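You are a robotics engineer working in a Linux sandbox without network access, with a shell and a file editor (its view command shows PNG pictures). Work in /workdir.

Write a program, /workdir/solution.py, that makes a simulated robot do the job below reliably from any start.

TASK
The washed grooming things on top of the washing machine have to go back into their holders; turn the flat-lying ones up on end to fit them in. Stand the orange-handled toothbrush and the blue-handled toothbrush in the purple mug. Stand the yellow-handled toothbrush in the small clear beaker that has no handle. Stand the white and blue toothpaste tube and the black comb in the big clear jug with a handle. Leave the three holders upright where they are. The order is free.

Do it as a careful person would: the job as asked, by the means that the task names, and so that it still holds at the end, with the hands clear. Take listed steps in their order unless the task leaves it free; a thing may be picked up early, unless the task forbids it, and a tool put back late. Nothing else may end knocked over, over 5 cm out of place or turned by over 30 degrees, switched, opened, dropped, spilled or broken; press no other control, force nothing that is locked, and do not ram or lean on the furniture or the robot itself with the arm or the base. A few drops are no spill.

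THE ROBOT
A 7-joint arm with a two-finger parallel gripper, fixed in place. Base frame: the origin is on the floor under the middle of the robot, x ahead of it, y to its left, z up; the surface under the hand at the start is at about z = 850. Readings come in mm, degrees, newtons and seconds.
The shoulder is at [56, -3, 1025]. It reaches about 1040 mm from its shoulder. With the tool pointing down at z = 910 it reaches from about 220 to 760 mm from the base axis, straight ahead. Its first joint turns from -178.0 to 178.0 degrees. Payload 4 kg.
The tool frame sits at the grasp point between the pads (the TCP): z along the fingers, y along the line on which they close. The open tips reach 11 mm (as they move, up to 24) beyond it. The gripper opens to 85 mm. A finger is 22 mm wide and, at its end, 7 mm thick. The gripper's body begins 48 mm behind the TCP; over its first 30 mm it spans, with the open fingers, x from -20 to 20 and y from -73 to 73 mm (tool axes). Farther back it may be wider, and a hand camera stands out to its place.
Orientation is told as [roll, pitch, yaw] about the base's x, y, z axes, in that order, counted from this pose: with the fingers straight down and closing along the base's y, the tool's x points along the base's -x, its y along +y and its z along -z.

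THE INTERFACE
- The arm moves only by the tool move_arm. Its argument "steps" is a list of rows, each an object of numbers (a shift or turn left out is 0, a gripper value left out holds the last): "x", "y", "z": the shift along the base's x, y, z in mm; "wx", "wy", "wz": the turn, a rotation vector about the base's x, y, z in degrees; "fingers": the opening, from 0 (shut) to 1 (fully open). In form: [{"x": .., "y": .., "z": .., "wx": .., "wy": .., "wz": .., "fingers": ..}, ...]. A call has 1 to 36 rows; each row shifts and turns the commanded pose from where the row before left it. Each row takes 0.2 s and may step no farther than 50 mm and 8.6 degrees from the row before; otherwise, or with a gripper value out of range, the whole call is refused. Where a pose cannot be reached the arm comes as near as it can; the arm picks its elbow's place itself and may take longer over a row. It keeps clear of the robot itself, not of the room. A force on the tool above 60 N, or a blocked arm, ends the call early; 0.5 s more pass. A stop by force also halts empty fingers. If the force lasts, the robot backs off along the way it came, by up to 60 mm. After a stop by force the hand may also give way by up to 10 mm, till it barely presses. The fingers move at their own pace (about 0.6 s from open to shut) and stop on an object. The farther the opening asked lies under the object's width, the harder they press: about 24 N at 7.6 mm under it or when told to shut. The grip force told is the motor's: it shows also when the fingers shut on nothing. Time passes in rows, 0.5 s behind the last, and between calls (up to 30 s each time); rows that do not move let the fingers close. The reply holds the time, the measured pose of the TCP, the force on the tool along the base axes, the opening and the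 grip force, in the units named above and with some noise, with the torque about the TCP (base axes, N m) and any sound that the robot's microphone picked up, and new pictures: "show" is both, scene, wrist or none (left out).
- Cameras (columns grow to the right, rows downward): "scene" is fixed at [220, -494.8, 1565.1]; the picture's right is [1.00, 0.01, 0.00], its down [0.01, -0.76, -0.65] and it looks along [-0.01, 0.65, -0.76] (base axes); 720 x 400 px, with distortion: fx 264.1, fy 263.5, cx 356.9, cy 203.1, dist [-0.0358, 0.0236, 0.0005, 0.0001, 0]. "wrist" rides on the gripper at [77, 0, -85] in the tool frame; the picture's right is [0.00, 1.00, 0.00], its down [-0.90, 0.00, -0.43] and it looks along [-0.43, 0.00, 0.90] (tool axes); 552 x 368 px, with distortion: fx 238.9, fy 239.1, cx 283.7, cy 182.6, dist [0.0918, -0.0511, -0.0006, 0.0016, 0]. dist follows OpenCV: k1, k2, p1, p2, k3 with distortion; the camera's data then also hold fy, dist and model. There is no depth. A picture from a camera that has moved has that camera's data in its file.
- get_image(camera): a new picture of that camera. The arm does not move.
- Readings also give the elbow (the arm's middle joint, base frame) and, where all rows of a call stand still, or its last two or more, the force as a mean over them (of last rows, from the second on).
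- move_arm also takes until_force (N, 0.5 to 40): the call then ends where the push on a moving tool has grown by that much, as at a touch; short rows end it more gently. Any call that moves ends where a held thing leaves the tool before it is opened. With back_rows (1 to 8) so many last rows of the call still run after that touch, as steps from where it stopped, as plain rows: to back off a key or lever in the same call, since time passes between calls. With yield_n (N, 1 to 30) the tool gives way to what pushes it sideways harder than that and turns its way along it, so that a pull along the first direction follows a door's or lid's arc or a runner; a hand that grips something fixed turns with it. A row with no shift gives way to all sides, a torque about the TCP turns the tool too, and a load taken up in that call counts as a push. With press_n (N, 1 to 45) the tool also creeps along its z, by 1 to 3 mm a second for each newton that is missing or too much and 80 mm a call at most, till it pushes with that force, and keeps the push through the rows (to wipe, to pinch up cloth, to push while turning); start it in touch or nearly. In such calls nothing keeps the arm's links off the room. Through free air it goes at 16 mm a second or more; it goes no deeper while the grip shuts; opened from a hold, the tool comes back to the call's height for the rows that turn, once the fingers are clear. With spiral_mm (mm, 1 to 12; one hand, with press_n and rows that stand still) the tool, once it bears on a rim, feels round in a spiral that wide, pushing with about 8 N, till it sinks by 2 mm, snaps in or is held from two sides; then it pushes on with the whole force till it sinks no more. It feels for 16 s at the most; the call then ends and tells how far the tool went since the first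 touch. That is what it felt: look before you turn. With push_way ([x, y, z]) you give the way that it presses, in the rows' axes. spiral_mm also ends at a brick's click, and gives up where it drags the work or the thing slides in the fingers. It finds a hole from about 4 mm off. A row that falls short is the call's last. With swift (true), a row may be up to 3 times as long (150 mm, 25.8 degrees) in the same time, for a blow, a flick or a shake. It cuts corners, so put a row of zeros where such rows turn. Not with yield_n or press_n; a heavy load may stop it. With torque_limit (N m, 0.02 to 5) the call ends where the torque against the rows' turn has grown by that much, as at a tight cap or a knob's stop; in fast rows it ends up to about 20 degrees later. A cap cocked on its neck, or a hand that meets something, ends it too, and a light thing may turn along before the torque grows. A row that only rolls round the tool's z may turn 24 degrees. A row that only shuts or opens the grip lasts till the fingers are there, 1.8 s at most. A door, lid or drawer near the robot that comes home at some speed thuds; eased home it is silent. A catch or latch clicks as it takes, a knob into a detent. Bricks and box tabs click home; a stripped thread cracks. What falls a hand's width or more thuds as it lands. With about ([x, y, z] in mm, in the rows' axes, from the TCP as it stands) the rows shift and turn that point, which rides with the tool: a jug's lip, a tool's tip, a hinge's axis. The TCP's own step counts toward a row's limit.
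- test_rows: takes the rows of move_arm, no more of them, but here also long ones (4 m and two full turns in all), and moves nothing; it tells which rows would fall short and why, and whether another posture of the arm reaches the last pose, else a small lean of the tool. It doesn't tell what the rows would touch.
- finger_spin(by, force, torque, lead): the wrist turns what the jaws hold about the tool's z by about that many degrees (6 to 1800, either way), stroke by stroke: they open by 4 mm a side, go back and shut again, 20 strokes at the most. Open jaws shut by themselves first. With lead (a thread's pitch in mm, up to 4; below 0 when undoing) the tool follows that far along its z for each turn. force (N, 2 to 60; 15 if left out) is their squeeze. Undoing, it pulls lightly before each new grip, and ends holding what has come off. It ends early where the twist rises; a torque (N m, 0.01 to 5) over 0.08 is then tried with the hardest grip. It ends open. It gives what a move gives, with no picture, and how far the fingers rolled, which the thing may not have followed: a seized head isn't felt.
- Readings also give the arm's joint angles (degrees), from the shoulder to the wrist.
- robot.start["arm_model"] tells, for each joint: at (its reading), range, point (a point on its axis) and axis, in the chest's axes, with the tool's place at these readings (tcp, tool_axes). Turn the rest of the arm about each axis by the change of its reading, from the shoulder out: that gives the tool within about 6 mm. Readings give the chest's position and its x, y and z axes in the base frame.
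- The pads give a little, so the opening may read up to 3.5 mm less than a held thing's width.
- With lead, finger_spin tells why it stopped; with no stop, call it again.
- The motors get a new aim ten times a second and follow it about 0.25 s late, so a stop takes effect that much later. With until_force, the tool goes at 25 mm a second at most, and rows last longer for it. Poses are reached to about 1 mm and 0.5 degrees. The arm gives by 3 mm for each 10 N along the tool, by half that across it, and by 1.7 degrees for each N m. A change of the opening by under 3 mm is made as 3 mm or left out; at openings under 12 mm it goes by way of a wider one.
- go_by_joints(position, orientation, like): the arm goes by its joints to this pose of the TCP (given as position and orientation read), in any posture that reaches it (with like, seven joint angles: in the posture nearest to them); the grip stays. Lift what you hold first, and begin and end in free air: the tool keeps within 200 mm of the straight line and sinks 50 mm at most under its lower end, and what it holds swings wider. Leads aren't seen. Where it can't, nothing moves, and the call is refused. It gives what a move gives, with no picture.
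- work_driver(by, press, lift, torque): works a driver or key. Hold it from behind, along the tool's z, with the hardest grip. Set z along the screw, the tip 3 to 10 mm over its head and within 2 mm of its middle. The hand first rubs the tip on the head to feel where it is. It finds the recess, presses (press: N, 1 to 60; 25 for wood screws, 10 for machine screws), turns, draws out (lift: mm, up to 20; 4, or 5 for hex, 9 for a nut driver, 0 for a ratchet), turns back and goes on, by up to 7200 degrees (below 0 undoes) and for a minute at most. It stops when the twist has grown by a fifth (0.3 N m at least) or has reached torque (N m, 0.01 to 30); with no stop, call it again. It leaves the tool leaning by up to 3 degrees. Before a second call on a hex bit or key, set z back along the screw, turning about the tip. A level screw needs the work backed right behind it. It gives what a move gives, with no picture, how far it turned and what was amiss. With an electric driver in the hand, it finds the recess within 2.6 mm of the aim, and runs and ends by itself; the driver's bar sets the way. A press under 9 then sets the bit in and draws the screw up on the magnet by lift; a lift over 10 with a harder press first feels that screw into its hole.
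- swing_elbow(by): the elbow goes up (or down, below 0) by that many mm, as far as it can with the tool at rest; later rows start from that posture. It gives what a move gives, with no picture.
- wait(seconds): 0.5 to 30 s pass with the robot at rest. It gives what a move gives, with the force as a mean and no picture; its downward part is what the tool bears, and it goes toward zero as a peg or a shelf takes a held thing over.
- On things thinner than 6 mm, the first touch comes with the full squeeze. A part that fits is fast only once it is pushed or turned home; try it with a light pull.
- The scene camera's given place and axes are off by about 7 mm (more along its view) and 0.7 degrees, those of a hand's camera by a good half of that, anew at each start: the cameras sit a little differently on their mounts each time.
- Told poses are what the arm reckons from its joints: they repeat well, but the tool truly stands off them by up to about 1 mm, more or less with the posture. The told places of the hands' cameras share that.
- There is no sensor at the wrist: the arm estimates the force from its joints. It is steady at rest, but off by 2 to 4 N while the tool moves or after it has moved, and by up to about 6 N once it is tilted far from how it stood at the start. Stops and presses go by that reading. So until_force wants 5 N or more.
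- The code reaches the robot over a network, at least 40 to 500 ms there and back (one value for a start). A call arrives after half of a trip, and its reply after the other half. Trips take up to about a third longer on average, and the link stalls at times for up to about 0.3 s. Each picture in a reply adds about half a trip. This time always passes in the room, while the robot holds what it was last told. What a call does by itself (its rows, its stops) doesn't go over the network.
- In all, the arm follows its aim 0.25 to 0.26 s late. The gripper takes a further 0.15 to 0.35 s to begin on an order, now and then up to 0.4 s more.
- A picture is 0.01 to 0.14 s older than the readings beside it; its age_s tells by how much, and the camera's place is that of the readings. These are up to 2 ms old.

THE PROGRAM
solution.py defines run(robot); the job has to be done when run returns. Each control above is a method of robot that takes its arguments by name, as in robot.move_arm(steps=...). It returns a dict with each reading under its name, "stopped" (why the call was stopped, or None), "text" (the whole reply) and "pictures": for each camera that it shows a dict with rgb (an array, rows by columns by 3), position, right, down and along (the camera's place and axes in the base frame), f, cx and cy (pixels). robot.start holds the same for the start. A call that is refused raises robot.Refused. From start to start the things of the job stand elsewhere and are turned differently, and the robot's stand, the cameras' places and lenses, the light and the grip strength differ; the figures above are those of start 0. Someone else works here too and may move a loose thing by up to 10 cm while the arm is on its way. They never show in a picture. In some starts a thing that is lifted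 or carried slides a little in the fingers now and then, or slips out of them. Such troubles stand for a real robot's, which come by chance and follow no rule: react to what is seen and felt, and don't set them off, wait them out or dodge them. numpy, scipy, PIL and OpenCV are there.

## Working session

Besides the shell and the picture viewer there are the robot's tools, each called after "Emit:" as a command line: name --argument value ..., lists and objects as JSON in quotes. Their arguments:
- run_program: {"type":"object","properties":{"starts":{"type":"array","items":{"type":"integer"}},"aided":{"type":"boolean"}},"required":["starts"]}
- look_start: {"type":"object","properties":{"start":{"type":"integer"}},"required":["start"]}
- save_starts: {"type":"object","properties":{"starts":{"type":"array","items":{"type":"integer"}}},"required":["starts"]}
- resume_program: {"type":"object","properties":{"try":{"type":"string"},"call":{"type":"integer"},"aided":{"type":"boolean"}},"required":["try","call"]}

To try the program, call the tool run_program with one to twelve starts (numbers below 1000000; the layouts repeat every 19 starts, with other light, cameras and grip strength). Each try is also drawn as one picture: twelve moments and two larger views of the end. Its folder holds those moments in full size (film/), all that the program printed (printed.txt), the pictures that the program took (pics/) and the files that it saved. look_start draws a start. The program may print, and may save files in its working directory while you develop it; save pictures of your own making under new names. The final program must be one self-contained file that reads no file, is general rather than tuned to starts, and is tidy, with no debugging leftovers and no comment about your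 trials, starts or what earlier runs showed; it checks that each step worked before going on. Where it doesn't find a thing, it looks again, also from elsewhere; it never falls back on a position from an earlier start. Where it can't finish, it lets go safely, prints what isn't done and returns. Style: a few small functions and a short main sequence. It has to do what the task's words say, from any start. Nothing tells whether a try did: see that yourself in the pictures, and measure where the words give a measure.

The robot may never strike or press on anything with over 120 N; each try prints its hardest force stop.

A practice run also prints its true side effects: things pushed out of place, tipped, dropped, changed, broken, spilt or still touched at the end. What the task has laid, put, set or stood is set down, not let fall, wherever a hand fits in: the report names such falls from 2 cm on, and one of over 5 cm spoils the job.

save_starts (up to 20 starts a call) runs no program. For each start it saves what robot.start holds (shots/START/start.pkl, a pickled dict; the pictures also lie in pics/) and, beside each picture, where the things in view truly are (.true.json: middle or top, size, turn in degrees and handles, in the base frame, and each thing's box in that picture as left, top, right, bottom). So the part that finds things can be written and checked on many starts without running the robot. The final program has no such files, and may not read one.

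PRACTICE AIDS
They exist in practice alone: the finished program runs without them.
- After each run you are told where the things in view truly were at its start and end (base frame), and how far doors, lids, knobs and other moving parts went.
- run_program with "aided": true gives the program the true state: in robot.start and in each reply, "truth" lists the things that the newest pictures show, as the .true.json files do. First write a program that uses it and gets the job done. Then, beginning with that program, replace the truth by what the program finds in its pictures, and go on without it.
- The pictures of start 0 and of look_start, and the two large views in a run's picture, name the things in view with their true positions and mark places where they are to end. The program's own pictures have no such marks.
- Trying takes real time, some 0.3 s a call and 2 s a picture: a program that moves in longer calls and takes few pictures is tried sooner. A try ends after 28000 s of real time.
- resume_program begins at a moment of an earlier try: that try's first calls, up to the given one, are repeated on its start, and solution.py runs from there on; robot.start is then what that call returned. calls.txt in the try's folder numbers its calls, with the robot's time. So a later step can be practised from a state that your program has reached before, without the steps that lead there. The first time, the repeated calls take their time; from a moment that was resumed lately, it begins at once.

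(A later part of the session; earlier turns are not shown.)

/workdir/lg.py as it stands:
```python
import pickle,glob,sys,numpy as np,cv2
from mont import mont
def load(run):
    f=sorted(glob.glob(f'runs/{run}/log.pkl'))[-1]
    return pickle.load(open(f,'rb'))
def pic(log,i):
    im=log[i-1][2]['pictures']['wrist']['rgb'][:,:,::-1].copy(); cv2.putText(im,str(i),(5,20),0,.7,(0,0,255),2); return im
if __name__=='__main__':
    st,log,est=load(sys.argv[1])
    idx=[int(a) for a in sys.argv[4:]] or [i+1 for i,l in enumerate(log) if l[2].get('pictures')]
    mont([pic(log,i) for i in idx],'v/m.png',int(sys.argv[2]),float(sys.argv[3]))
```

```bash
cd /workdir && sed -n 380,720p main.py
```

```text
        for x, y, _, size in taken:
            places = places[length(places - [x, y]) > size + (item.base if isinstance(item, Holder) else 12)]
        return np.vstack([place(spot)[:2], places])

    def ceiling(self):
        """The height above which the hand and its load are clear of everything."""
        return max((self.obstacles() @ [0, 0, 1, 1]).max(initial=0), TOP + 125) + 25


# ---------------------------------------------------------------- finding

def pooled(readings):
    """The mean of (values, seen) pairs over the views; it falls where little is seen."""
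    total = sum((values * seen).sum(-1) for values, seen in readings)
    count = sum(seen.sum(-1) for _, seen in readings)
    return total / (count + 0.25 * readings[0][1].shape[-1])


def likeness(marks, poses, views):
    """For each pose, how well the views show these marks there."""
    score = 0
    for mark in marks:
        points, readings = placed(poses, mark.points), []
        for view in views:
            pixels = view.project(points)
            seen = view.shows(pixels)
            if mark.normals is not None:
                rays = (view.eye - points) @ poses[..., :3, :3]
                square_on = ramp((rays * mark.normals).sum(-1) / length(rays), 0.05, 0.5)
                seen = seen * square_on / (square_on.mean(-1, keepdims=True) + 0.05)
            readings.append((view.read(mark.layer, pixels), seen))
        score = score + mark.weight * pooled(readings)
    return score


def locate_top(views):
    """The pose of the washing machine's top, which is lighter than what lies around it, and how well it fits."""
    def side(angle, margin):
        across, along = np.roll(TOP_SIZE, angle // 90) / 2
        return grid([across + margin], np.linspace(-0.92, 0.92, 14) * along, [0]) @ turn("z", angle).T

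    marks = [Mark("light", weight, side(angle, -15 * weight)) for angle in range(0, 360, 90) for weight in (1, -1)]
    azimuth, radius, skew = grid(np.arange(-100, 101, 2), np.arange(450, 801, 20), np.arange(-20, 21, 4)).T
    seeds = np.c_[radius[:, None] * toward(azimuth)[:, :2], azimuth + skew]
    params, fit = best_fit(lambda p: likeness(marks, flat_poses(p), views), seeds, [8, 8, 2])
    return flat_poses(params[None])[0], fit


def line_reading(view, points, tangents, bright=False):
    """Along a curve in space: how clearly the view shows an edge, or a bright line, on it."""
    pixels = view.project(points)
    along = view.project(points + tangents) - pixels
    along *= 2.2 / (length(along)[..., None] + 1e-6)
    left, right = (view.read("grey", pixels + along[..., ::-1] * side) for side in ([1, -1], [-1, 1]))
    step = np.abs(left - right)
    if bright:
        value = (view.read("grey", pixels) - (left + right) / 2) / (0.012 + 0.3 * step)
    else:
        value = (step - np.abs(view.read("grey", pixels + along) - view.read("grey", pixels - along))) / (0.04 + 0.7 * step)
    return np.tanh(value), view.shows(pixels)


def holder_likeness(holder, places, views):
    """For each place on the top, how well the views show the holder's rim, sides, foot and colour there."""
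    rims, outlines, tints = [], [], []
    around, share, places = np.arange(0, 360, 10.0), np.linspace(0.1, 0.9, 7)[:, None], places[:, None]
    for view in views:
        rim = places + holder.rim * toward(around) + holder.height * UP
        rims.append(line_reading(view, rim, toward(around + 90), bright=not holder.purple))
        front = bearing(view.eye - places)
        radius_at_eye = holder.base + (holder.rim - holder.base) * (view.eye[2] - TOP) / holder.height
        spread = np.degrees(np.arccos(np.clip(radius_at_eye / length((view.eye - places)[..., :2]), 0, 1)))
        arc = front + spread * np.linspace(-0.9, 0.9, 7)
        points, tangents = [places + holder.base * toward(arc)], [toward(arc + 90)]
        for side in (toward(front + spread), toward(front - spread)):
            wall = side * (holder.rim - holder.base) + holder.height * UP
            points.append(places + holder.base * side + wall * share)
            tangents.append(np.repeat(wall / 50, len(share), 1))
        value, seen = line_reading(view, np.hstack(points), np.hstack(tangents))
        outlines.append((value, seen * (spread > 30)))
        inside = view.project(places + 0.8 * holder.base * toward(around[::4]) + 0.6 * holder.height * UP)
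        tints.append((view.read("purple", inside), view.shows(inside)))
    return 0.7 * pooled(rims) + 0.5 * pooled(outlines) + (0.6 if holder.purple else -1) * pooled(tints)


def locate_holder(holder, views, places):
    """The holder's likeliest pose at these places, and how well it fits."""
    xy, fit = best_fit(lambda p: holder_likeness(holder, on_top(p), views), places, [2.5, 2.5])
    return shift([*xy, TOP]), fit


def locate_handle(holder, views):
    """The holder's pose, turned to where the views show both edges of its handle."""
    poses = frame(turn("z", np.arange(0, 360, 4.0)), place(holder.pose))
    points, readings = placed(poses, holder.handle), []
    tangents = np.gradient(points, axis=1) / 10
    for view in views:
        across = np.cross(tangents, points - view.eye)
        readings += [line_reading(view, points + side * across / length(across)[..., None], tangents) for side in (-5, 5)]
    return poses[pooled(readings).argmax()]


def resting_poses(thing, p):
    """Poses with the thing's foot on the top, from rows of x and y of its middle, yaw, lean and roll."""
    axes, height = turn("ZYZ", *p[:, 2:].T), thing.girth * np.sin(np.radians(p[:, 3]))
    return frame(axes, on_top(p[:, :2] - thing.middle * axes[:, :2, 2]) + np.outer(height, UP))


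def locate_loose(thing, views, places, leans, trust=0.0):
    """The thing's likeliest pose at these places on the top, and how well it fits. The first place gains the trust."""
    def score(p):
        return likeness(thing.marks, resting_poses(thing, p), views) - trust * ramp(length(p[:, :2] - places[0]), 2, 12)

    def fit(lean):
        middle = (placed(resting_poses(thing, np.array([[0, 0, 0, lean, 0]])), [thing.middle * UP]) - TOP * UP)[0]
        blob = [Mark(thing.marks[0].layer, 1, middle + grid([-3, 0, 3], [-3, 0, 3], [0])),
                Mark(thing.marks[0].layer, -1.5, middle + 45 * toward(np.arange(0, 360, 30)))]
        promise = likeness(blob, shift(on_top(places)), views) + 10 * trust * (length(places - places[0]) < 12)
        propped = np.abs(np.subtract(thing.rests, lean)).min() > 1
        turns = grid(range(0, 360, 15), [lean], range(0, 180, 30) if propped else [0])
        seeds = np.vstack([np.c_[np.tile(spot, (len(turns), 1)), turns] for spot in places[np.argsort(-promise)[:600]]])
        return best_fit(score, seeds, [4, 4, 6, 5 * propped, 12 * propped], keep=10 if propped else 30)

    params, value = max(map(fit, leans), key=lambda found: found[1])
    return resting_poses(thing, params[None])[0], value


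def locate_propped(thing, views, places):
    """The thing's likeliest pose when it leans on something, and how well that fits the worst view."""
    pose, _ = locate_loose(thing, views, places, range(16, 80, 15))
    return pose, min(likeness(thing.marks, pose, [view]) for view in views)


def locate_stowed(thing, views):
    """The thing's likeliest pose in its holder, and how well it fits. Only its upper part shows there."""
    holder, marks = thing.holder, [mark.above(70) for mark in thing.marks if mark.points[:, 2].max() > 70]

    def poses(p):
        foot, axis = np.c_[p[:, :2], np.full(len(p), FLOOR)], np.c_[p[:, 2:4] - p[:, :2], np.full(len(p), holder.height - FLOOR)]
        lean = np.degrees(np.arccos(axis[:, 2] / length(axis)))
        return shift(place(holder.pose)) @ frame(turn("ZYZ", bearing(axis), lean, p[:, 4] - bearing(axis)), foot)

    def score(p):
        outside = ramp(length(p[:, :2]) - holder.base, -4, 20) + ramp(length(p[:, 2:4]) - holder.rim, -4, 20)
        return likeness(marks, poses(p), views) - outside

    seeds = np.array([[*foot, *crossing, roll] for foot in disc(holder.base - 4, 11)
                      for crossing in disc(holder.rim - 4, 7) for roll in range(0, 180, 30)])
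    params, value = best_fit(score, seeds, [6, 6, 4, 4, 15])
    return poses(params[None])[0], value


def locate_held(thing, held, view):
    """The thing's pose in the tool frame, after any slide or swing between the pads, and how well it fits.

    These are hard to tell apart, so a change counts only where it fits clearly better, all the more one against gravity.
    """
    def poses(p):
        return frame(turn("y", p[:, 1]), PINCH) @ frame(turn("z", p[:, 2]), -PINCH) @ held @ shift(np.outer(-p[:, 0], UP))

    def score(p):
        doubt = 0.06 * ramp(-p[:, 1], 0, 4) + 0.3 * ramp(p[:, 1], 0, 6) + 0.3 * ramp(-p[:, 0], 3, 9) + abs(p) @ [0.002, 0.001, 0.01]
        return likeness(thing.marks, view.tool @ poses(p), [view]) - doubt

    params, fit = best_fit(score, grid(np.arange(-9, 46, 3), np.arange(-75, 10, 3), [-4, -2, 0, 2, 4]), [2, 2, 1])
    return poses(params[None])[0], fit


def locate(item, views, places):
    return locate_holder(item, views, places) if isinstance(item, Holder) else locate_loose(item, views, places, item.rests)


# ---------------------------------------------------------------- planning

def clearance(body, poses, obstacles):
    """The body's least gap to the obstacles, at each pose and on the way straight up from it."""
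    x, y, z = np.moveaxis(placed(poses, body[:, :3]), -1, 0).astype(np.float32)
    gaps = np.full(x.shape, 60, np.float32)
    for ox, oy, oz, radius in obstacles.tolist():
        if x.min() - 60 < ox < x.max() + 60 and y.min() - 60 < oy < y.max() + 60:
            gaps = np.minimum(gaps, np.sqrt((x - ox) ** 2 + (y - oy) ** 2 + np.maximum(z - oz, 0) ** 2) - radius)
    return (gaps - body[:, 3]).min(-1)


def aloft(poses, body, ceiling):
    """The poses, raised as far as it takes to have the body above the ceiling."""
    lowest = (placed(poses, body[:, :3])[..., 2] - body[:, 3]).min(-1)
    return raised(poses, np.maximum(ceiling - lowest, 0))


def wrist(poses):
    """From the shoulder to the wrist."""
    return place(poses) - HAND * poses[..., :3, 2] - SHOULDER


def within_reach(poses):
    """The poses, shifted level to where the arm is long enough for them and its elbow need not lean back."""
    arm = wrist(poses)
    out, height = length(arm[..., :2]), arm[..., 2]
    least = np.sqrt(np.maximum((FOREARM + 45) ** 2 - (height - UPPER_ARM) ** 2, 0))
    most = np.sqrt(np.maximum((UPPER_ARM + FOREARM - 12) ** 2 - height ** 2, 0))
    return shift((np.clip(out, least, most) - out)[..., None] * toward(bearing(arm))) @ poses


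def strain(poses):
    """A cost that rises steeply toward the ends of the arm's reach and of its wrist joints."""
    span = length(wrist(poses))
    forearm = np.arccos(np.clip((FOREARM ** 2 + span ** 2 - UPPER_ARM ** 2) / (2 * FOREARM * span), -1, 1))
    bend = np.degrees(np.arccos((wrist(poses) * poses[..., :3, 2]).sum(-1) / span) - forearm)
    elbow_room, outward = length(wrist(poses) - UPPER_ARM * UP) - FOREARM, abs(twist(poses) - 180)
    margins = [(UPPER_ARM + FOREARM - 15 - span) / 10, (span - 300) / 20, (elbow_room - 35) / 15,
               (114 - bend) / 3, (170 - outward) / 6]
    return np.exp(-np.array(margins)).sum(0) - 0.002 * outward


def crowding(gap):
    return 3 * np.exp(-gap / 7)


def pinch(thing, pose, along, yaw, tilt, cost, makeshift=False):
    """The grip across a lying or leaning thing, with the fingertips reaching just under it or down to the top."""
    pose = frame(turn("ZY", bearing(pose[:3, 2]), lean_of(pose)), place(pose))
    spot = np.maximum(placed(pose, [16, 0, along])[0], [-np.inf, -np.inf, TOP + 1])
    hand = frame(facing(bearing(pose[:3, 2]) + yaw, tilt), spot) @ shift([11 * np.sign(tilt), 0, -tip_reach(thing.width)])
    return Grip(hand, np.linalg.inv(hand) @ pose, thing.width + 22, cost, makeshift)


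def grips_lying(thing):
    """Grips that slant back over the upper end of a lying or leaning thing, and makeshift ones at its middle."""
    for pose in [thing.pose] + [thing.pose @ frame(turn("x", 180), 160 * UP)] * thing.reversible:
        for less, farther in grid(range(0, thing.grip_tilt, 10), [0, 7]):
            tilt = thing.grip_tilt - less + min(lean_of(pose) - 90, 0)
            yield pinch(thing, pose, thing.grip_at + farther, 0, tilt, 0.03 * (less + farther))
    for yaw, tilt in grid([0, 180], range(-20, 61, 20)):
        if lean_of(thing.pose) + (tilt if yaw else -tilt) > 65:
            yield pinch(thing, thing.pose, thing.middle, yaw, tilt, 2 + 0.01 * abs(tilt), makeshift=True)


def grips_standing(thing):
    """Hand poses that take the standing tube near its top, by its edges or else by its faces, which taper."""
    for quarter, skew, tilt in grid(range(4), range(-20, 21, 5), [-45, -55, -65]):
        pose = thing.pose @ frame(turn("z", 90 * quarter + skew))
        hand = frame(facing(bearing(pose[:3, 0]), tilt), place(pose) + thing.grip_at * UP) @ shift([0, 0, -12])
        held = np.linalg.inv(hand) @ pose @ frame(turn("z", -90 * quarter))
        by_edges = quarter % 2 == 0
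        yield Grip(hand, held, 78 if by_edges else 60, (0 if by_edges else 3) + (skew / 15) ** 2 + 0.02 * abs(tilt + 45))


def plan_grip(scene, thing, now):
    """The grip with the most room and the least strain. One like the hand's pose now is favoured."""
    obstacles, ceiling = scene.obstacles(but=thing), scene.ceiling()

    def cost(grip):
        lifted = aloft(grip.hand, moved(thing.body, grip.held), ceiling)
        gap = clearance(hand_body(grip.opening), grip.hand, obstacles)
        return grip.cost + strain(grip.hand) + strain(lifted) + crowding(gap) - 0.3 * close(grip.hand, now, 200, 6)

    return min((grips_standing if lean_of(thing.pose) < 5 else grips_lying)(thing), key=cost)


def setting_poses(thing, held, p):
    """Hand poses that set the held thing's foot on its holder's floor, by foot offset, yaw and lean."""
    slant = np.degrees(np.arctan2(-held[0, 2], -held[2, 2]))
    foot = place(thing.holder.pose) + np.c_[p[:, :2], FLOOR + 1 + thing.body[0, 3] * np.abs(np.sin(np.radians(p[:, 3])))]
    return frame(facing(p[:, 2], p[:, 3] - slant), foot) @ shift(-place(held))


def plan_setting(scene, thing, held, opening, now):
    """The foot offset, yaw and lean that leave the most room for the hand and the thing, with little turning from now."""
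    holder, obstacles, ceiling = thing.holder, scene.obstacles(but=thing), scene.ceiling()
    load, hand = moved(thing.body, held), hand_body(opening)
    hand = np.vstack([hand, hand[-8:] - [0, 0, 35, 0]])
    more_to_come = any(other.holder is holder and not other.stowed for other in scene.things if other is not thing)
    room = holder.base - thing.body[0, 3] - 8

    def score(p):
        poses = setting_poses(thing, held, p)
        cost = strain(poses) + strain(aloft(poses, load, ceiling)) + ((p[:, 3] - thing.lean) / 20) ** 2
        cost += crowding(clearance(hand, poses, obstacles)) + crowding(2 * clearance(load, poses, obstacles))
        cost += more_to_come * 0.05 * length(p[:, :2] - room * toward(p[:, 2])[:, :2]) + 0.002 * abs(twist(poses) - twist(now))
        return -cost - 10 * ramp(length(p[:, :2]), room, room + 20)

    seeds = np.array([[*foot, yaw, thing.lean] for foot in disc(room, 6) for yaw in range(0, 360, 12)])
    return best_fit(score, seeds, [3, 3, 5, 4], keep=3)[0]


def plan_laying(scene, thing, grip):
    """The hand pose that lays the held thing flat near the middle of the top, with room to take it by its upper end."""
    room, obstacles = np.vstack([thing.body + [0, 0, 0, 20], [-80, 0, 190, 60]]), scene.obstacles()
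    spots = [[*xy, yaw, thing.rests[0], 0] for xy in around(scene.top, 160, 20) for yaw in range(0, 360, 15)]
    poses = resting_poses(thing, np.array(spots))
    hands = poses @ np.linalg.inv(grip.held)
    gaps = np.minimum(clearance(room, poses, obstacles), clearance(hand_body(grip.opening), hands, obstacles))
    reach = length(placed(poses, [[0, 0, 0], [0, 0, 160]]) - place(scene.top)).max(1)
    return hands[np.argmin(strain(hands) + crowding(gaps) + reach / 100 + 0.002 * abs(twist(hands) - twist(grip.hand)))]


def viewpoint(pose, angle, now):
    """The hand pose from which the camera sees a place on the top closely, clear of the fingers and their load.

    The hand is turned by the angle from facing outward, to the side that it is on now.
    """
    side = 1 if twist(now) < 180 else -1
    sight, target, tilts = CAMERA + [-70, 100 * side, 300], place(pose) + 70 * UP, np.arange(-25, 6, 5)
    poses = frame(facing(bearing(target) - side * angle, tilts), target) @ shift(-sight)
    return poses[np.argmin(length(place(within_reach(poses)) - place(poses)) + tilts)]


# ---------------------------------------------------------------- the arm

def straight(start, end, mm, degrees):
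    """Hand poses from one pose to another, in steps of at most this size."""
    a, b = stance(start), stance(end)
    count = int(max(length((b - a)[:3]) / mm, length((b - a)[3:]) / degrees)) + 1
    steps = np.linspace(a, b, count + 1)[1:]
    return frame(facing(steps[:, 3], steps[:, 4]), steps[:, :3])


class Arm:
    def __init__(self, robot):
        self.robot, self.reply, self.mount = robot, robot.start, np.zeros(4)
        self.thing = None                   # what is in the hand
        self.grip = self.held = None        # how it was taken, and its pose in the tool frame as last seen

    @property
    def pose(self):
        return tool_pose(self.reply)

    @property
    def opening(self):
        return self.reply["width"]

    def call(self, control, **arguments):
        try:
            self.reply = getattr(self.robot, control)(**arguments)
        except self.robot.Refused as refusal:
            raise Setback(f"a move was refused: {refusal}") from refusal
        if self.thing and self.opening < 1.5:
            self.thing = None
            raise Setback("it slipped out of the fingers")
```

```bash
cd /workdir && sed -n 720,1100p main.py; cat devwrap.py; cat dev_drop.py; cat mk.sh
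```

```text
    def follow(self, poses, **options):
        """Pass through the poses, one in each row. False if something stopped the arm."""
        for part in np.array_split(poses, (len(poses) - 1) // 36 + 1):
            before = np.concatenate([[self.pose], part[:-1]])
            turns = Rotation.from_matrix((part @ np.linalg.inv(before))[:, :3, :3]).as_rotvec(degrees=True)
            rows = np.hstack([place(part) - place(before), turns]).tolist()
            self.call("move_arm", steps=[dict(zip(("x", "y", "z", "wx", "wy", "wz"), row)) for row in rows], **options)
            if self.reply["stopped"] or not close(self.pose, part[-1], 8, 2):
                self.call("wait", seconds=0.5)
                return False
        return True

    def move(self, goal, mm=25):
        if not self.follow(straight(self.pose, goal, mm, 6)):
            raise Setback("the arm did not get where it should")

    def feel(self, goal, mm):
        """Go gently toward the goal. False if the hand or its load met something on the way."""
        return self.follow(straight(self.pose, goal, mm, 2), until_force=6)

    def travel(self, goal, ceiling, roughly=False):
        """Rise above the ceiling and go to over the goal. The hand is level during a long turn."""
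        body = hand_body(self.opening)
        if self.thing:
            body = np.vstack([body, moved(self.thing.body, self.held)])
        stops = [self.pose, aloft(self.pose, body, ceiling), aloft(goal, body, ceiling)]
        a, b = stance(stops[1]), stance(stops[2])
        if abs(a[3] - b[3]) > 120:
            stops[2:2] = [frame(facing(bearing(a + b) + end[3] - bearing(end), 0), (a + b)[:3] / 2) for end in (a, b)]
        legs = [straight(start, end, 28, 5.5) for start, end in zip(stops, stops[1:])]
        path = np.concatenate([legs[0], aloft(np.concatenate(legs[1:]), body, ceiling)])
        path = np.concatenate([[self.pose], within_reach(path)])
        if not self.follow(np.concatenate([straight(*step, 45, 6) for step in zip(path, path[1:])])) and not roughly:
            raise Setback("the arm did not get where it should")

    def straighten(self, azimuth):
        """Take up a plain posture, with the elbow up and the hand high above the top."""
        self.call("go_by_joints", position=(430 * toward(azimuth) + (TOP + 350) * UP).tolist(),
                  orientation=[0, 0, azimuth - 40], like=[azimuth, 10, 0, 70, 0, 100, 140])

    def open(self, opening):
        self.call("move_arm", steps=[{"fingers": min(opening / OPEN, 1.0)}])

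    def look(self):
        self.call("move_arm", steps=[{"z": 0.0}], show="wrist")
        return View(self.reply, self.mount)

    def look_from(self, poses, ceiling):
        views = []
        for pose in poses:
            self.travel(pose, ceiling, roughly=True)
            views.append(self.look())
        return views


# ---------------------------------------------------------------- looking

def sweep(arm, scene, stations=((30, 420, 0), (2, 430, 0), (-26, 440, 0), (-20, 540, -12), (5, 540, -12), (28, 540, -12))):
    """Pictures from high above the top, at stations given by bearing from its middle, distance from the base and tilt.

    The places and the hand's yaw change from one survey to the next.
    """
    aside, angle = [(0, 20), (-7, 45), (7, 70)][scene.surveys % 3]
    azimuths, radii, tilts = (np.array(stations) + [bearing(place(scene.top)) + aside, 0, 0]).T
    poses = frame(facing(azimuths - angle, tilts), radii[:, None] * toward(azimuths) + (TOP + 340) * UP)
    return arm.look_from(poses, scene.ceiling())


def middle_of(item, pose):
    """The pose, shifted to the place on the top under the part by which the item is found."""
    return pose if isinstance(item, Holder) else shift(on_top(placed(pose, [item.middle * UP]))[0])


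def find_top(arm, scene):
    """Calibrate the hand camera and find the top, looking again from over its likeliest place until it shows well."""
    views = []
    for _ in range(3):
        views += sweep(arm, scene, [(-25, 480, -10), (0, 480, -10), (25, 480, -10)])
        arm.mount = calibrate(views)
        for view in views:
            view.set_mount(arm.mount)
        scene.top, fit = locate_top(views)
        if fit > 1.3:
            return


def inspect(arm, scene, item, spot):
    """Whether two close pictures from different sides show the holder or the loose thing at about this spot."""
    item.views = arm.look_from([viewpoint(spot, angle, arm.pose) for angle in (25, 90)], scene.ceiling())
    places = scene.free_places(item, spot, 30)
    pose, fit = locate(item, item.views, places)
    if isinstance(item, Thing) and fit < PLAIN:
        pose, fit = max((pose, fit), locate_propped(item, item.views, places), key=lambda found: found[1])
    item.pose = pose if fit > item.least_fit else None
    return item.pose is not None


def search(arm, scene, item, views):
    """Try the likeliest places in the views, with a close look unless a thing shows plainly, until the item is found."""
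    item.pose, places = None, scene.free_places(item, scene.top, length(TOP_SIZE) / 2)
    for _ in range(4):
        guess, fit = locate(item, views, places)
        if isinstance(item, Thing) and fit > PLAIN:
            item.pose = guess
        if item.pose is not None or inspect(arm, scene, item, middle_of(item, guess)):
            return True
        places = places[length(places - place(middle_of(item, guess))[:2]) > 50]
    return False


def find_holder(arm, scene, holder, views):
    if search(arm, scene, holder, views) and holder.handle is not None:
        holder.pose = locate_handle(holder, views + holder.views)


def seen_in_holder(thing):
    """Whether the last close pictures of its holder show the thing standing in it."""
    pose, fit = (None, 0) if thing.holder.pose is None else locate_stowed(thing, thing.holder.views)
    thing.stowed = fit > thing.faint_fit
    thing.pose = pose if thing.stowed else None
    return thing.stowed


def survey(arm, scene):
    """Find the holders, and each thing in its holder or on the top."""
    views = sweep(arm, scene)
    scene.surveys += 1
    for item in scene.found():
        item.pose = None
    for holder in scene.holders:
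        find_holder(arm, scene, holder, views)
    for thing in sorted(scene.things, key=lambda thing: -thing.least_fit):
        if not (thing.stowed and seen_in_holder(thing)) and not search(arm, scene, thing, views):
            seen_in_holder(thing)


def still_there(arm, scene, holder, bound_for):
    """Whether one picture, taken on the way to a hand pose, shows the holder in its place."""
    views = arm.look_from([viewpoint(holder.pose, 55, bound_for)], scene.ceiling())
    return holder_likeness(holder, on_top(around(holder.pose, 4, 2)), views).max() > 0.85 * holder.least_fit


def revisit(arm, scene, holder):
    """Look closely at a holder, searching for it if it has been moved, and at what has been put in it."""
    before = holder.pose
    if inspect(arm, scene, holder, before) and length(place(holder.pose) - place(before)) < 10:
        holder.pose = frame(before[:3, :3], place(holder.pose))
    else:
        find_holder(arm, scene, holder, sweep(arm, scene))
    if holder.pose is None:
        raise Setback(f"the {holder.name} is not to be seen")
    for thing in scene.things:
        if thing.holder is holder and thing.stowed:
            seen_in_holder(thing)


def follow_up(scene, thing, view):
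    """Find a loose thing again near its last place."""
    places = scene.free_places(thing, middle_of(thing, thing.pose), 120)
    pose, fit = locate_loose(thing, [view], places, [lean_of(thing.pose)], trust=0.15)
    if fit < 0.7 * thing.least_fit:
        raise Setback("it is no longer where it was")
    thing.pose = pose


def check_load(arm, view):
    """See how the thing sits in the hand now."""
    held, fit = locate_held(arm.thing, arm.grip.held, view)
    if fit < arm.thing.faint_fit:
        raise Setback("it sits badly in the fingers")
    arm.held = held


# ---------------------------------------------------------------- the job

def come_over(arm, scene, thing):
    """Bring the open hand just over the thing, checking on the way that it is still there. Gives the grip."""
    for _ in range(4):
        grip = plan_grip(scene, thing, arm.pose)
        arm.travel(grip.hand, scene.ceiling())
        arm.open(grip.opening)
        for height in [50] if stance(grip.hand)[4] < -30 else [130, 50]:
            arm.move(raised(grip.hand, height))
            follow_up(scene, thing, arm.look())
            before, grip = grip, plan_grip(scene, thing, arm.pose)
            if not close(before.hand, grip.hand, 12, 12):
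                break
        else:
            return grip
    raise Setback("it does not stay in one place")


def pick(arm, scene, thing):
    """Close the fingers on the thing. For a lying one, the fingertips first feel for the top."""
    grip = come_over(arm, scene, thing)
    lies = lean_of(thing.pose) > 85
    arm.move(raised(grip.hand, 45))
    if not arm.feel(raised(grip.hand, 14 if lies else 0), 4):
        raise Setback("the fingers met something")
    if lies:
        overhangs = arm.feel(raised(grip.hand, -10), 2)
        if place(arm.pose)[2] - place(grip.hand)[2] > 6:
            raise Setback("the fingers met something")
        arm.move(grip.hand if overhangs else raised(arm.pose, 0.8 + tip_reach(thing.width) - tip_reach(arm.opening)))
    arm.open(0)
    if not 3 < arm.opening < thing.width + 6:
        let_go(arm)
        raise Setback("the fingers missed it")
    arm.thing, arm.grip, arm.held, thing.pose = thing, grip, grip.held, None


def lift(arm):
    arm.move(raised(arm.pose, 40), 10)
    check_load(arm, arm.look())
    if not close(arm.held, arm.grip.held, 40, 20):
        raise Setback("it slid in the fingers")


def lay_aside(arm, scene, thing):
    """Draw the held thing out by its foot from whatever it touches, and lay it down in a free place."""
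    back = -50 * toward(bearing((arm.pose @ arm.held)[:3, 2]))
    arm.feel(shift(back + 10 * UP) @ arm.pose, 5)
    goal = plan_laying(scene, thing, arm.grip)
    arm.travel(goal, scene.ceiling())
    arm.move(raised(goal, 50))
    arm.feel(goal, 4)
    let_go(arm)


def let_go(arm):
    arm.thing = None
    arm.open(arm.opening + SPREAD)
    arm.move(arm.pose @ shift(-35 * UP), 12)


def line_up(arm, scene, thing):
    """Bring the load over its holder, checking on the way that neither has shifted. Gives the pose to set it in."""
    for attempt in range(5):
        choice = plan_setting(scene, thing, arm.held, arm.opening + SPREAD, arm.pose)
        planned = setting_poses(thing, arm.held, choice[None])[0]
        if attempt == 0 and not still_there(arm, scene, thing.holder, planned):
            revisit(arm, scene, thing.holder)
            continue
        arm.travel(planned, scene.ceiling())
        check_load(arm, arm.look())
        goal = setting_poses(thing, arm.held, choice[None])[0]
        if close(planned, goal, 20, 10):
            return goal
    raise Setback("it keeps shifting in the fingers")


def stand(arm, scene, thing):
    """Lower the held thing on to its holder's floor and let it go there."""
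    for _ in range(3):
        goal = line_up(arm, scene, thing)
        arm.move(within_reach(raised(goal, scene.ceiling() - TOP)))
        if arm.feel(raised(goal, thing.holder.height + 8), 5):
            arm.feel(goal, 5)
        if place(arm.pose)[2] - place(goal)[2] < 30:
            thing.pose, thing.stowed = arm.pose @ arm.held, True
            let_go(arm)
            return
        revisit(arm, scene, thing.holder)
        check_load(arm, arm.look())
    raise Setback("it does not go in")


def make_ready(arm, scene):
    """Set anything held back down where it was taken, and bring the open hand clear."""
    if arm.thing:
        if not close(arm.pose, arm.grip.hand, 50, 5):
            arm.travel(arm.grip.hand, scene.ceiling())
        arm.feel(arm.grip.hand, 4)
        let_go(arm)
    arm.travel(arm.pose, scene.ceiling() + 60, roughly=True)
    arm.open(OPEN)
    arm.straighten(float(bearing(place(scene.top))))


def put_away(arm, scene, thing):
    pick(arm, scene, thing)
    if arm.grip.makeshift:
        lay_aside(arm, scene, thing)
        raise Setback("it had to be laid aside for a better grip")
    lift(arm)
    stand(arm, scene, thing)
    make_ready(arm, scene)
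    revisit(arm, scene, thing.holder)
    if not thing.stowed:
        raise Setback(f"it is not to be seen in the {thing.holder.name}")


def work(arm, scene):
    """See how things stand and put away what is left. True if there was nothing more to try."""
    make_ready(arm, scene)
    if not scene.found():
        find_top(arm, scene)
    survey(arm, scene)
    left = [thing for thing in scene.things if not thing.stowed and thing.tries < 8]
    for thing in sorted(left, key=lambda thing: thing.tries // 3):
        thing.tries += 1
        if thing.pose is not None and thing.holder.pose is not None and not thing.stowed:
            print(f"Putting the {thing.name} in the {thing.holder.name}.")
            put_away(arm, scene, thing)
    return not left


def run(robot):
    arm = Arm(robot)
    scene = Scene(arm.pose)
    for _ in range(20):
        try:
            if work(arm, scene):
                break
        except Setback as setback:
            print(f"Setback: {setback}.")
    with suppress(Setback):
        make_ready(arm, scene)
    for thing in scene.things:
        if not thing.stowed:
            print(f"Not done: the {thing.name} is not standing in the {thing.holder.name}.")


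# ---- development logging
import pickle as _pk, time as _t, traceback as _tb
np.set_printoptions(suppress=True, precision=1, linewidth=200)
_LOG=[]; _T0=_t.time()
def _note(*a):
    with open('dbg.txt','a') as f: _print(f'[{len(_LOG)} {_t.time()-_T0:.0f}s]',*a,file=f)
def _fmt(x):
    if isinstance(x,np.ndarray) and x.shape==(4,4):
        return f'<{x[:3,3].round(1)} z-az {bearing(x[:3,2]):.0f} lean {np.degrees(np.arccos(np.clip(x[2,2],-1,1))):.0f} x-az {bearing(x[:3,0]):.0f}>'
    if isinstance(x,Grip): return f'hand {stance(x.hand)} held {place(x.held)} open {x.opening}'
    if isinstance(x,(tuple,list)): return ' '.join(map(_fmt,x))
    if isinstance(x,(float,np.floating)): return f'{x:.2f}'
    return str(x)
_EST=[]
def _wrap(name):
    f=globals()[name]
    def g(*a,**k):
        t=_t.time(); r=f(*a,**k)
        who=[x.name for x in a if isinstance(x,(Thing,Holder))]
        _note(name,*who,_fmt(r),f'({_t.time()-t:.1f}s)'); _EST.append((len(_LOG),name,who,(r.hand,r.held,r.opening) if isinstance(r,Grip) else r)); return r
    globals()[name]=g
for _n in ('calibrate','locate_top','locate_holder','locate_handle','locate_loose','locate_stowed','locate_held','plan_grip','plan_setting'):
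    if _n in globals(): _wrap(_n)
class _Proxy:
    def __init__(s,r): s._r=r; s.start=r.start; s.Refused=r.Refused
    def __getattr__(s,n):
        def g(**k):
            r=getattr(s._r,n)(**k); _LOG.append((n,k,dict(r)))
            if 'position' in r and not r.get('pictures'):
                _note('  ',n,len(k.get('steps',[])),'t',r['time_s'],stance(tool_pose(r)),'j',np.round(r['joint angles']).astype(int).tolist(),'F',r['ft_force'],'w',r['width'],r['stopped'] or '',r.get('sound') or '')
            return r
        return g
_run=run
_print=print
def print(*a):
    _note('PRINT',*a)
    if not str(a[0]).startswith('Putting'): _print(f'[{len(_LOG)}]',*a)
def run(robot):
    try: _run(_Proxy(robot))
    except Exception: _note(_tb.format_exc()); print(_tb.format_exc()[-600:])
    finally: _pk.dump((robot.start,_LOG,_EST),open('log.pkl','wb'))


# ---- practice only: let go in mid-carry, to rehearse the recovery
_left = {'toothpaste tube': 3}
_rng = None
_call = Arm.call
def _drop_call(self, control, **k):
    global _rng
    if _rng is None: _rng = np.random.default_rng()
    n = len(k.get('steps', []))
    if self.thing and not self.grip.makeshift and _left.get(self.thing.name, 0) and n >= 8 and 'until_force' not in k:
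        _left[self.thing.name] -= 1
        at = int(_rng.integers(n // 3, n - 2))
        rows = [dict(r) for r in k['steps'][:at + 4]]
        rows[at]['fingers'] = min((self.opening + 14) / OPEN, 1)
        self.reply = self.robot.move_arm(steps=rows)
        self.reply = self.robot.wait(seconds=2)
        return _call(self, 'move_arm', steps=[{'fingers': 0.0}])
    return _call(self, control, **k)
Arm.call = _drop_call
cat main.py devwrap.py > solution.py && python3 -c "import solution"
```

```bash
cd /workdir && cat tr.py; cat ev.py; cat sl.py; ls runs | tail -30
```

```text
"""tr.py RUN [a b]: calls, estimates and changes of the truth"""
import lg,sys,re,numpy as np
run=sys.argv[1]; a,b=(int(sys.argv[2]),int(sys.argv[3])) if len(sys.argv)>3 else (0,9999)
mode=sys.argv[4] if len(sys.argv)>4 else 'all'
st,log,est=lg.load(run)
SH={'toothbrush':'br','purple tooth mug':'mug','mint paste tube':'tube','measuring jug':'jug','comb':'comb','rinsing beaker':'beak','hair wax jar':'wax'}
lines={}
for l in open(f'runs/{run}/dbg.txt'):
    m=re.match(r'\[(\d+) \d+s\]\s+(.*)',l)
    if m:
        t=m[2].replace('move_arm','mv').replace('toothbrush','').replace('toothpaste ','').replace('locate_','').replace(': the force on the tool changed by as much','')
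        t=re.sub(r' +',' ',re.sub(r'\(\d+\.\ds\)','',t))
        if mode=='est' and re.match(r'mv|go_by',t) and 'stopped' not in t: continue
        if mode!='j': t=re.sub(r'j \[.*?\] ','',t)
        lines.setdefault(int(m[1]),[]).append(t[:170])
seen=set()
for i,r in enumerate([st]+[l[2] for l in log]):
    out=[]
    for t in r.get('truth',[]):
        if t['name'] in SH:
            k=(t['name'],*t['centre'],t['tilt'])
            if not any(q[0]==k[0] and max(abs(x-y) for x,y in zip(q[1:],k[1:]))<2 for q in seen):
                seen.add(k); out.append(f"{SH[t['name']]} {[int(x) for x in t['centre']]} y{t['yaw']:.0f} t{t['tilt']}")
    if a<=i<=b:
        for l in lines.get(i,[]): print(i,l)
        if out: print(i,'    TRUE','; '.join(out))
"""ev.py RUN...: state of tube and holders at each setback"""
import lg,sys,re,numpy as np
from main import tool_pose,stance
SH={'purple tooth mug':'mug','mint paste tube':'tube','measuring jug':'jug','rinsing beaker':'beak'}
for run in sys.argv[1:]:
    st,log,est=lg.load(run); rs=[st]+[l[2] for l in log]; last={t['name']:t for t in st['truth']}
    for l in open(f'runs/{run}/printed.txt'):
        m=re.match(r'\[(\d+)\] Setback: (.*)',l)
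        if not m: continue
        i=int(m[1]); now={t['name']:t for r in rs[:i+14] for t in r.get('truth',[])}; out=[]
        for n in SH:
            a,b=last.get(n),now.get(n)
            if a and b and (np.linalg.norm(np.subtract(a['centre'],b['centre']))>3 or abs((a['yaw']-b['yaw']+180)%360-180)>5):
                out.append(f"{SH[n]} {[int(x) for x in b['centre']]} y{b['yaw']:.0f} t{b['tilt']}")
        last=now
        print(run[4:],i,m[2][:14],stance(tool_pose(rs[i])).round().astype(int).tolist(),'; '.join(out))
"""per carry: the true pose of the held thing in the tool frame over time"""
import lg,sys,numpy as np
from main import tool_pose,place,length,stance
N=('toothbrush','comb','mint paste tube')
for run in sys.argv[1:]:
    st,log=lg.load(run)[:2]; holding=False; out=[]
    for i,(n,k,r) in enumerate(log):
        f=k.get('steps',[{}])[0].get('fingers')
        if f==0 and r['width']>2: holding=True; t0=r['time_s']; ref=None; name=None; w0=r['width']; line=''
        elif holding and (f is not None or r['width']<1): 
            holding=False; out.append(f"{name} w{w0:.0f} {r['time_s']-t0:.0f}s{line}"+(f' LOST@{i+1}' if r['width']<1 else ''))
        if holding:
            P=tool_pose(r); c=[(length(place(P)-t['centre']),t) for t in r['truth'] if t['name'] in N and (name is None or t['name']==name)]
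            if c:
                d,t=min(c,key=lambda x:x[0]); name=t['name']; q=(np.array(t['centre'])-place(P))@P[:3,:3]
                if ref is None: ref=q
                if length(q-ref)>2.5: line+=f" [{i+1} +{r['time_s']-t0:.1f}s d{(q-ref).round().astype(int).tolist()} w{r['width']}]"; ref=q
    print(run,'; '.join(out))
014_start12
014_start14
014_start15
014_start9
015_start16
015_start17
015_start18
015_start19
015_start20
015_start21
015_start22
015_start23
016_start16
016_start20
016_start23
017_start20
018_start20
019_start16
019_start20
019_start23
020_start16
020_start20
020_start23
020_start6
021_start17
021_start24
021_start26
021_start27
021_start28
021_start29
```

```bash
cd /workdir && python3 tr.py 021_start24 278 296 j | cut -c1-220
```

```text
278 mv 19 t 681.9 [216.3 464. 988.1 10.4 -47.8] j [86, 28, -19, 103, 62, 71, 54] F [1.4, 0.9, -1.2] w 5.9 
278     TRUE br [230, 462, 949] y10 t12
279 mv 1 t 683.2 [216. 464.2 988.1 10.3 -47.8] j [86, 28, -19, 103, 62, 71, 54] F [1.7, 0.4, -0.8] w 22.1 
279     TRUE br [243, 463, 939] y1 t28
280 mv 3 t 684.5 [ 189.6 459.3 1011.5 10.4 -47.8] j [88, 26, -20, 101, 59, 75, 55] F [1.9, 1.1, -3.0] w 22.1 
281 mv 6 t 686.5 [ 190. 459.8 1147. 10.4 -47.8] j [87, 19, -22, 86, 54, 88, 74] F [1.8, 0.2, -3.6] w 22.1 
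282 mv 1 t 688.2 [ 190.6 459.6 1146.4 10.4 -47.8] j [87, 19, -22, 86, 54, 88, 74] F [1.1, -0.4, -2.9] w 85.1 
283 go_by_joints 0 t 692.1 [ 337.6 266.1 1200.5 -1.6 -0. ] j [39, 11, -5, 66, 1, 103, 134] F [0.8, -0.5, -1.2] w 85.1 
284 mv 9 t 694.9 [ 256.1 368. 1132.8 40. -10. ] j [50, 8, -18, 83, 7, 80, 152] F [1.1, -1.2, -0.4] w 85.1 
286 mv 14 t 699.6 [ 96.7 408. 1117.4 -25.2 -25.2] j [89, 23, -18, 71, 26, 103, 51] F [0.7, 0.1, -1.7] w 85.1 
287 holder beaker <[220.1 461.8 850. ] z-az 0 lean 0 x-az 0> 0.34 
287 stowed yellow <[197.9 460.1 854. ] z-az 10 lean 26 x-az 41> 0.76 
287 PRINT Putting the tube in the jug.
287 plan_grip tube hand [ 544.3 337.1 871.7 -215.3 60. ] held [-13.1 0. -15.1] open 64 
288 mv 25 t 707.1 [ 320.3 372.8 1089.5 -133. 0.1] j [59, 19, 7, 75, -2, 86, -6] F [0.7, -0.1, -0.9] w 85.1 
289 mv 24 t 712.6 [ 543.8 336.6 1062.2 -215.4 59.9] j [81, 44, 38, 75, 37, 70, -102] F [-1.0, 2.1, -3.3] w 85.1 
290 mv 1 t 714.0 [ 543.9 337.1 1062. -215.3 59.9] j [81, 44, 38, 75, 37, 70, -102] F [-1.4, 2.9, -3.0] w 64.4 
291 mv 3 t 715.4 [ 544.8 336.6 1001.6 -215.4 60.1] j [82, 48, 38, 79, 37, 64, -108] F [-0.2, 2.9, -1.5] w 64.4 
292 loose tube <[526.5 346.6 867.9] z-az -35 lean 95 x-az 145> 0.68 
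292 plan_grip tube hand [ 542.5 335.3 871.7 -215.1 60. ] held [-13.1 0. -15.1] open 64 
293 mv 4 t 718.9 [ 541.5 345.3 959.6 -214.4 58.6] j [84, 50, 39, 84, 37, 56, -117] F [-1.4, 2.7, -5.7] w 64.4 stopped in row 4: the force on the tool passed its limit at 70 N
293     TRUE tube [580, 293, 863] y55 t93; jug [595, 371, 934] y-174 t61; comb [545, 373, 898] y154 t33
294 wait 0 t 720.1 [ 541.6 347.4 962.2 -214.1 58.9] j [84, 50, 39, 84, 37, 56, -116] F [-0.2, 2.4, -3.2] w 67.7 
294 PRINT Setback: the arm did not get where it should.
294     TRUE tube [582, 295, 862] y55 t95; jug [599, 389, 929] y-122 t62; comb [554, 365, 897] y175 t32
295 mv 7 t 722.3 [ 541.8 346.8 1129.6 -214.5 58.9] j [80, 40, 38, 66, 36, 77, -93] F [-0.4, 2.7, -3.5] w 67.7 
295     TRUE jug [551, 453, 885] y-94 t87; comb [514, 443, 860] y174 t6
296 mv 1 t 723.6 [ 541.8 347.2 1128.9 -214.5 58.9] j [81, 40, 38, 67, 36, 77, -94] F [0.4, 2.8, -3.2] w 85.1 
```

```bash
cd /workdir && python3 tr.py 021_start29 76 88 | cut -c1-200; echo; python3 tr.py 021_start24 82 96 | cut -c1-200; echo; python3 tr.py 021_start28 436 448 | cut -c1-200; python3 sl.py 021_start17 021_start24 021_start26 021_start27 021_start28 021_start29
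```

```text
76 mv 1 t 206.7 [ 484.5 13.8 1005.8 -81.7 30. ] F [0.5, 0.0, 0.9] w 64.0 
77 loose tube <[463.4 142.7 867.9] z-az -82 lean 95 x-az 98> 0.80 
77 plan_grip tube hand [480.8 14.1 875.8 -82.3 30. ] held [108.4 -0. 71.7] open 64 
78 mv 4 t 210.4 [480.8 14.8 925.1 -82.1 30.1] F [-0.5, 0.2, -0.1] w 64.0 
79 loose tube <[462.7 142.6 867.9] z-az -82 lean 95 x-az 98> 0.90 
79 plan_grip tube hand [481.1 14.2 875.8 -81.9 30. ] held [108.4 -0. 71.7] open 64 
80 mv 1 t 213.2 [481.2 13.8 921. -82.1 29.9] F [-0.3, 1.4, -0.7] w 64.0 
81 mv 8 t 215.4 [480.8 14.8 889.4 -81.7 30.4] F [0.0, -0.3, 1.0] w 64.0 
82 mv 12 t 218.0 [481.8 14.4 878.3 -81.8 29.6] F [-1.3, -0.6, 1.7] w 64.0 stopped in row 9 as was asked; the commanded pose now lies on the row's line, as far along as the t
83 wait 0 t 219.2 [481.9 14.5 878.3 -81.7 29.6] F [-1.4, -0.6, 1.6] w 64.0 
84 mv 1 t 220.0 [481.3 14.6 882.3 -81.7 29.9] F [0.4, 1.2, -2.4] w 64.0 
85 mv 1 t 221.6 [481.3 14. 888.6 -81.7 30. ] F [-3.6, -1.1, 9.4] w 20.0 
85     TRUE tube [479, 70, 862] y15 t93
86 mv 5 t 222.8 [480.7 14.2 913.2 -81.8 29.7] F [-0.7, 0.9, -0.6] w 0.0 stopped in row 4: the held thing left the tool; the commanded pose is now the measured one 
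86 PRINT Setback: it slipped out of the fingers.
86     TRUE tube [479, 70, 862] y18 t95
87 mv 8 t 225.1 [ 480.2 13.9 1085.5 -81.6 29.5] F [1.2, 0.9, -2.0] w 0.0 
88 mv 1 t 226.8 [ 480.2 13.9 1085.2 -81.7 29.6] F [1.3, 0.9, -2.0] w 85.2 

82 loose tube <[492.4 319.7 867.9] z-az -37 lean 95 x-az 143> 0.77 
82 plan_grip tube hand [589.2 246.9 874.9 -36.9 10. ] held [118.1 -0. 27.9] open 64 
83 mv 4 t 223.7 [589.2 247.9 925.5 -36.8 9.9] F [-0.6, -1.2, 0.4] w 64.0 
84 loose tube <[491.7 318.3 867.9] z-az -36 lean 95 x-az 144> 0.83 
84 plan_grip tube hand [589.6 247. 874.9 -36.1 10. ] held [118.1 -0. 27.9] open 64 
85 mv 1 t 226.3 [589.9 247.3 919.5 -35.9 10.1] F [0.5, -1.9, 1.4] w 64.0 
86 mv 8 t 228.6 [589.7 247.3 888.9 -35.9 10.1] F [0.5, -0.5, 1.5] w 64.0 
87 mv 12 t 232.1 [589.6 247.6 869.6 -35.9 10.1] F [0.1, -1.3, 0.9] w 64.0 stopped in row 12 as was asked; the commanded pose now lies on the row's line, as far along as the 
88 wait 0 t 233.3 [589.7 247.6 869.6 -35.9 10.1] F [0.1, -1.4, 0.6] w 64.0 
89 mv 1 t 234.2 [589.8 247.4 874.7 -35.9 10. ] F [-0.8, -1.4, -1.0] w 64.0 
90 mv 1 t 236.3 [590. 247.4 875.3 -36.1 10. ] F [0.1, -1.1, 1.8] w 34.3 
91 mv 5 t 238.1 [589.7 247.2 914.7 -36.1 9.9] F [0.7, -0.5, -0.9] w 34.3 
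91     TRUE tube [554, 275, 901] y-129 t95
92 held tube <[106.3 -2.6 91.2] z-az 179 lean 124 x-az 180> 0.60 
92 PRINT Setback: it slid in the fingers.
93 mv 10 t 242.2 [590.1 247.3 875.3 -36.1 10. ] F [1.0, -1.4, 0.7] w 34.3 
94 mv 1 t 243.6 [590.2 247.3 875.4 -36.1 10. ] F [1.0, -1.4, 1.1] w 50.8 
95 mv 3 t 245.1 [594.4 244.1 910.2 -36.1 10.1] F [0.1, -0.1, -0.9] w 50.8 
96 mv 8 t 247.4 [ 594.1 243.7 1082. -36.2 9.9] F [0.9, -1.1, -0.6] w 50.8 

436 mv 4 t 1184.6 [435.3 352.3 925.2 -28.9 30.3] F [-0.3, 1.0, 0.8] w 64.0 
437 loose tube <[322.4 414.3 867.9] z-az -29 lean 95 x-az 151> 0.84 
437 plan_grip tube hand [435.9 351.4 875.8 -29. 30. ] held [108.4 0. 71.7] open 64 
438 mv 1 t 1188.0 [436. 351.6 920.3 -29. 29.5] F [0.1, 0.8, -0.2] w 64.0 
439 mv 8 t 1190.5 [435.8 351. 889.6 -28.9 30.1] F [0.6, 1.6, -0.4] w 64.0 
440 mv 12 t 1193.9 [436.2 350.9 870.6 -28.9 30.1] F [-0.7, 1.0, 0.9] w 64.0 stopped in row 12 as was asked; the commanded pose now lies on the row's line, as far along as the
441 wait 0 t 1195.2 [436.2 351. 870.6 -28.9 30.1] F [-0.8, 1.3, 0.7] w 64.0 
442 mv 1 t 1196.3 [436.1 351. 875.5 -29. 30.1] F [-0.2, -0.4, -0.6] w 64.0 
443 mv 1 t 1198.3 [436.5 351. 876.4 -29. 30.1] F [0.5, 0.5, 1.9] w 38.8 
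444 mv 5 t 1200.2 [436.2 351.3 916.5 -29. 30.2] F [-0.1, 0.5, -1.6] w 38.8 
444     TRUE tube [389, 380, 902] y-122 t95
445 held tube <[108.9 2. 83. ] z-az -179 lean 119 x-az -179> 0.67 
445 plan_setting tube [-12. 9.3 327.6 4. ] 
446 mv 18 t 1203.5 [435.8 351.1 995.3 -29.2 30. ] F [-0.5, 0.5, -1.7] w 28.0 stopped in row 4: the held thing left the tool; the commanded pose is now the measured one 
446     TRUE tube [425, 417, 863] y64 t94
447 wait 0 t 1204.9 [435.8 351.2 995.3 -29.2 30.2] F [-0.4, 0.3, -1.2] w 0.0 
447 PRINT Setback: it slipped out of the fingers.
447     TRUE tube [426, 419, 862] y64 t95
448 mv 7 t 1207.1 [ 435.7 350.4 1136.4 -29.3 30. ] F [1.1, 0.0, -0.9] w 0.0 
021_start17 mint paste tube w40 10s [54 +5.9s d[216, -40, 98] w54.4] LOST@56; mint paste tube w39 10s [98 +6.4s d[-5, 28, 200] w52.8] LOST@100; mint paste tube w31 14s; comb w33 20s; toothbrush w6 22s; toothbrush w6 24s; toothbrush w6 24s; mint paste tube w39 11s [307 +7.1s d[0, -47, 226] w54.0] LOST@309; mint paste tube w39 22s
021_start24 mint paste tube w36 11s [49 +7.0s d[-5, -6, 234] w50.2] [50 +9.8s d[2, 10, 2] w50.2] LOST@51; mint paste tube w34 7s; mint paste tube w34 11s [137 +6.5s d[-24, 41, 250] w47.9] [138 +9.3s d[-1, 2, 3] w47.9] LOST@139; comb w33 24s; toothbrush w6 24s; toothbrush w6 26s; toothbrush w6 24s
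021_start26 mint paste tube w39 11s [48 +6.7s d[225, 1, 104] w53.5] LOST@50; comb w33 22s; toothbrush w6 23s; toothbrush w6 34s [229 +21.1s d[1, 1, 2] w5.9]; toothbrush w6 23s [259 +10.3s d[0, 0, 2] w5.9]; mint paste tube w38 3s [285 +1.9s d[-31, 1, 28] w21.3] LOST@286; mint paste tube w38 12s [328 +8.3s d[-345, 59, 1072] w51.5] [329 +11.0s d[-13, -39, 8] w51.5] LOST@330
021_start27 mint paste tube w39 12s [44 +7.0s d[185, -15, 142] w52.7] LOST@46; toothbrush w39 13s [86 +1.8s d[-19, 0, 35] w38.8] [88 +8.3s d[269, -93, 166] w53.0] LOST@90; mint paste tube w38 13s [133 +8.2s d[-69, -35, 263] w52.4] [134 +11.0s d[8, -10, -3] w52.4] LOST@135; comb w33 23s; toothbrush w6 25s; toothbrush w6 26s; toothbrush w6 25s; mint paste tube w30 16s; mint paste tube w31 14s; mint paste tube w31 14s; mint paste tube w31 14s; mint paste tube w31 14s
021_start28 mint paste tube w40 11s [48 +6.7s d[253, 117, 91] w53.5] LOST@50; mint paste tube w31 19s; mint paste tube w38 13s [144 +2.4s d[-2, -1, 9] w37.5] [146 +7.8s d[-39, 1, 205] w52.0] [147 +10.6s d[1, 5, 0] w52.0] LOST@148; comb w33 30s [190 +11.7s d[-2, 0, 6] w32.8] [196 +26.6s d[6, 0, -2] w32.8]; toothbrush w6 26s [227 +24.1s d[3, -1, 2] w6.0]; toothbrush w6 27s; toothbrush w6 28s; mint paste tube w30 15s; mint paste tube w39 15s [357 +9.8s d[-74, 36, 245] w52.8] LOST@359; mint paste tube w30 15s; mint paste tube w39 7s [446 +5.2s d[-71, 49, 95] w28.0] LOST@447; mint paste tube w39 17s [490 +15.6s d[38, -62, 200] w27.5] LOST@491
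021_start29 mint paste tube w41 11s [44 +7.1s d[195, -9, 140] w54.8] LOST@46; mint paste tube w20 1s LOST@86; mint paste tube w40 12s [128 +7.8s d[-42, -14, 244] w53.6] LOST@130; comb w33 24s; toothbrush w10 20s; toothbrush w6 23s; toothbrush w8 34s; toothbrush w6 24s; mint paste tube w40 11s [338 +1.7s d[-1, -2, 6] w39.6] [340 +6.4s d[4, -80, 252] w54.0] LOST@342; mint paste tube w40 27s
```

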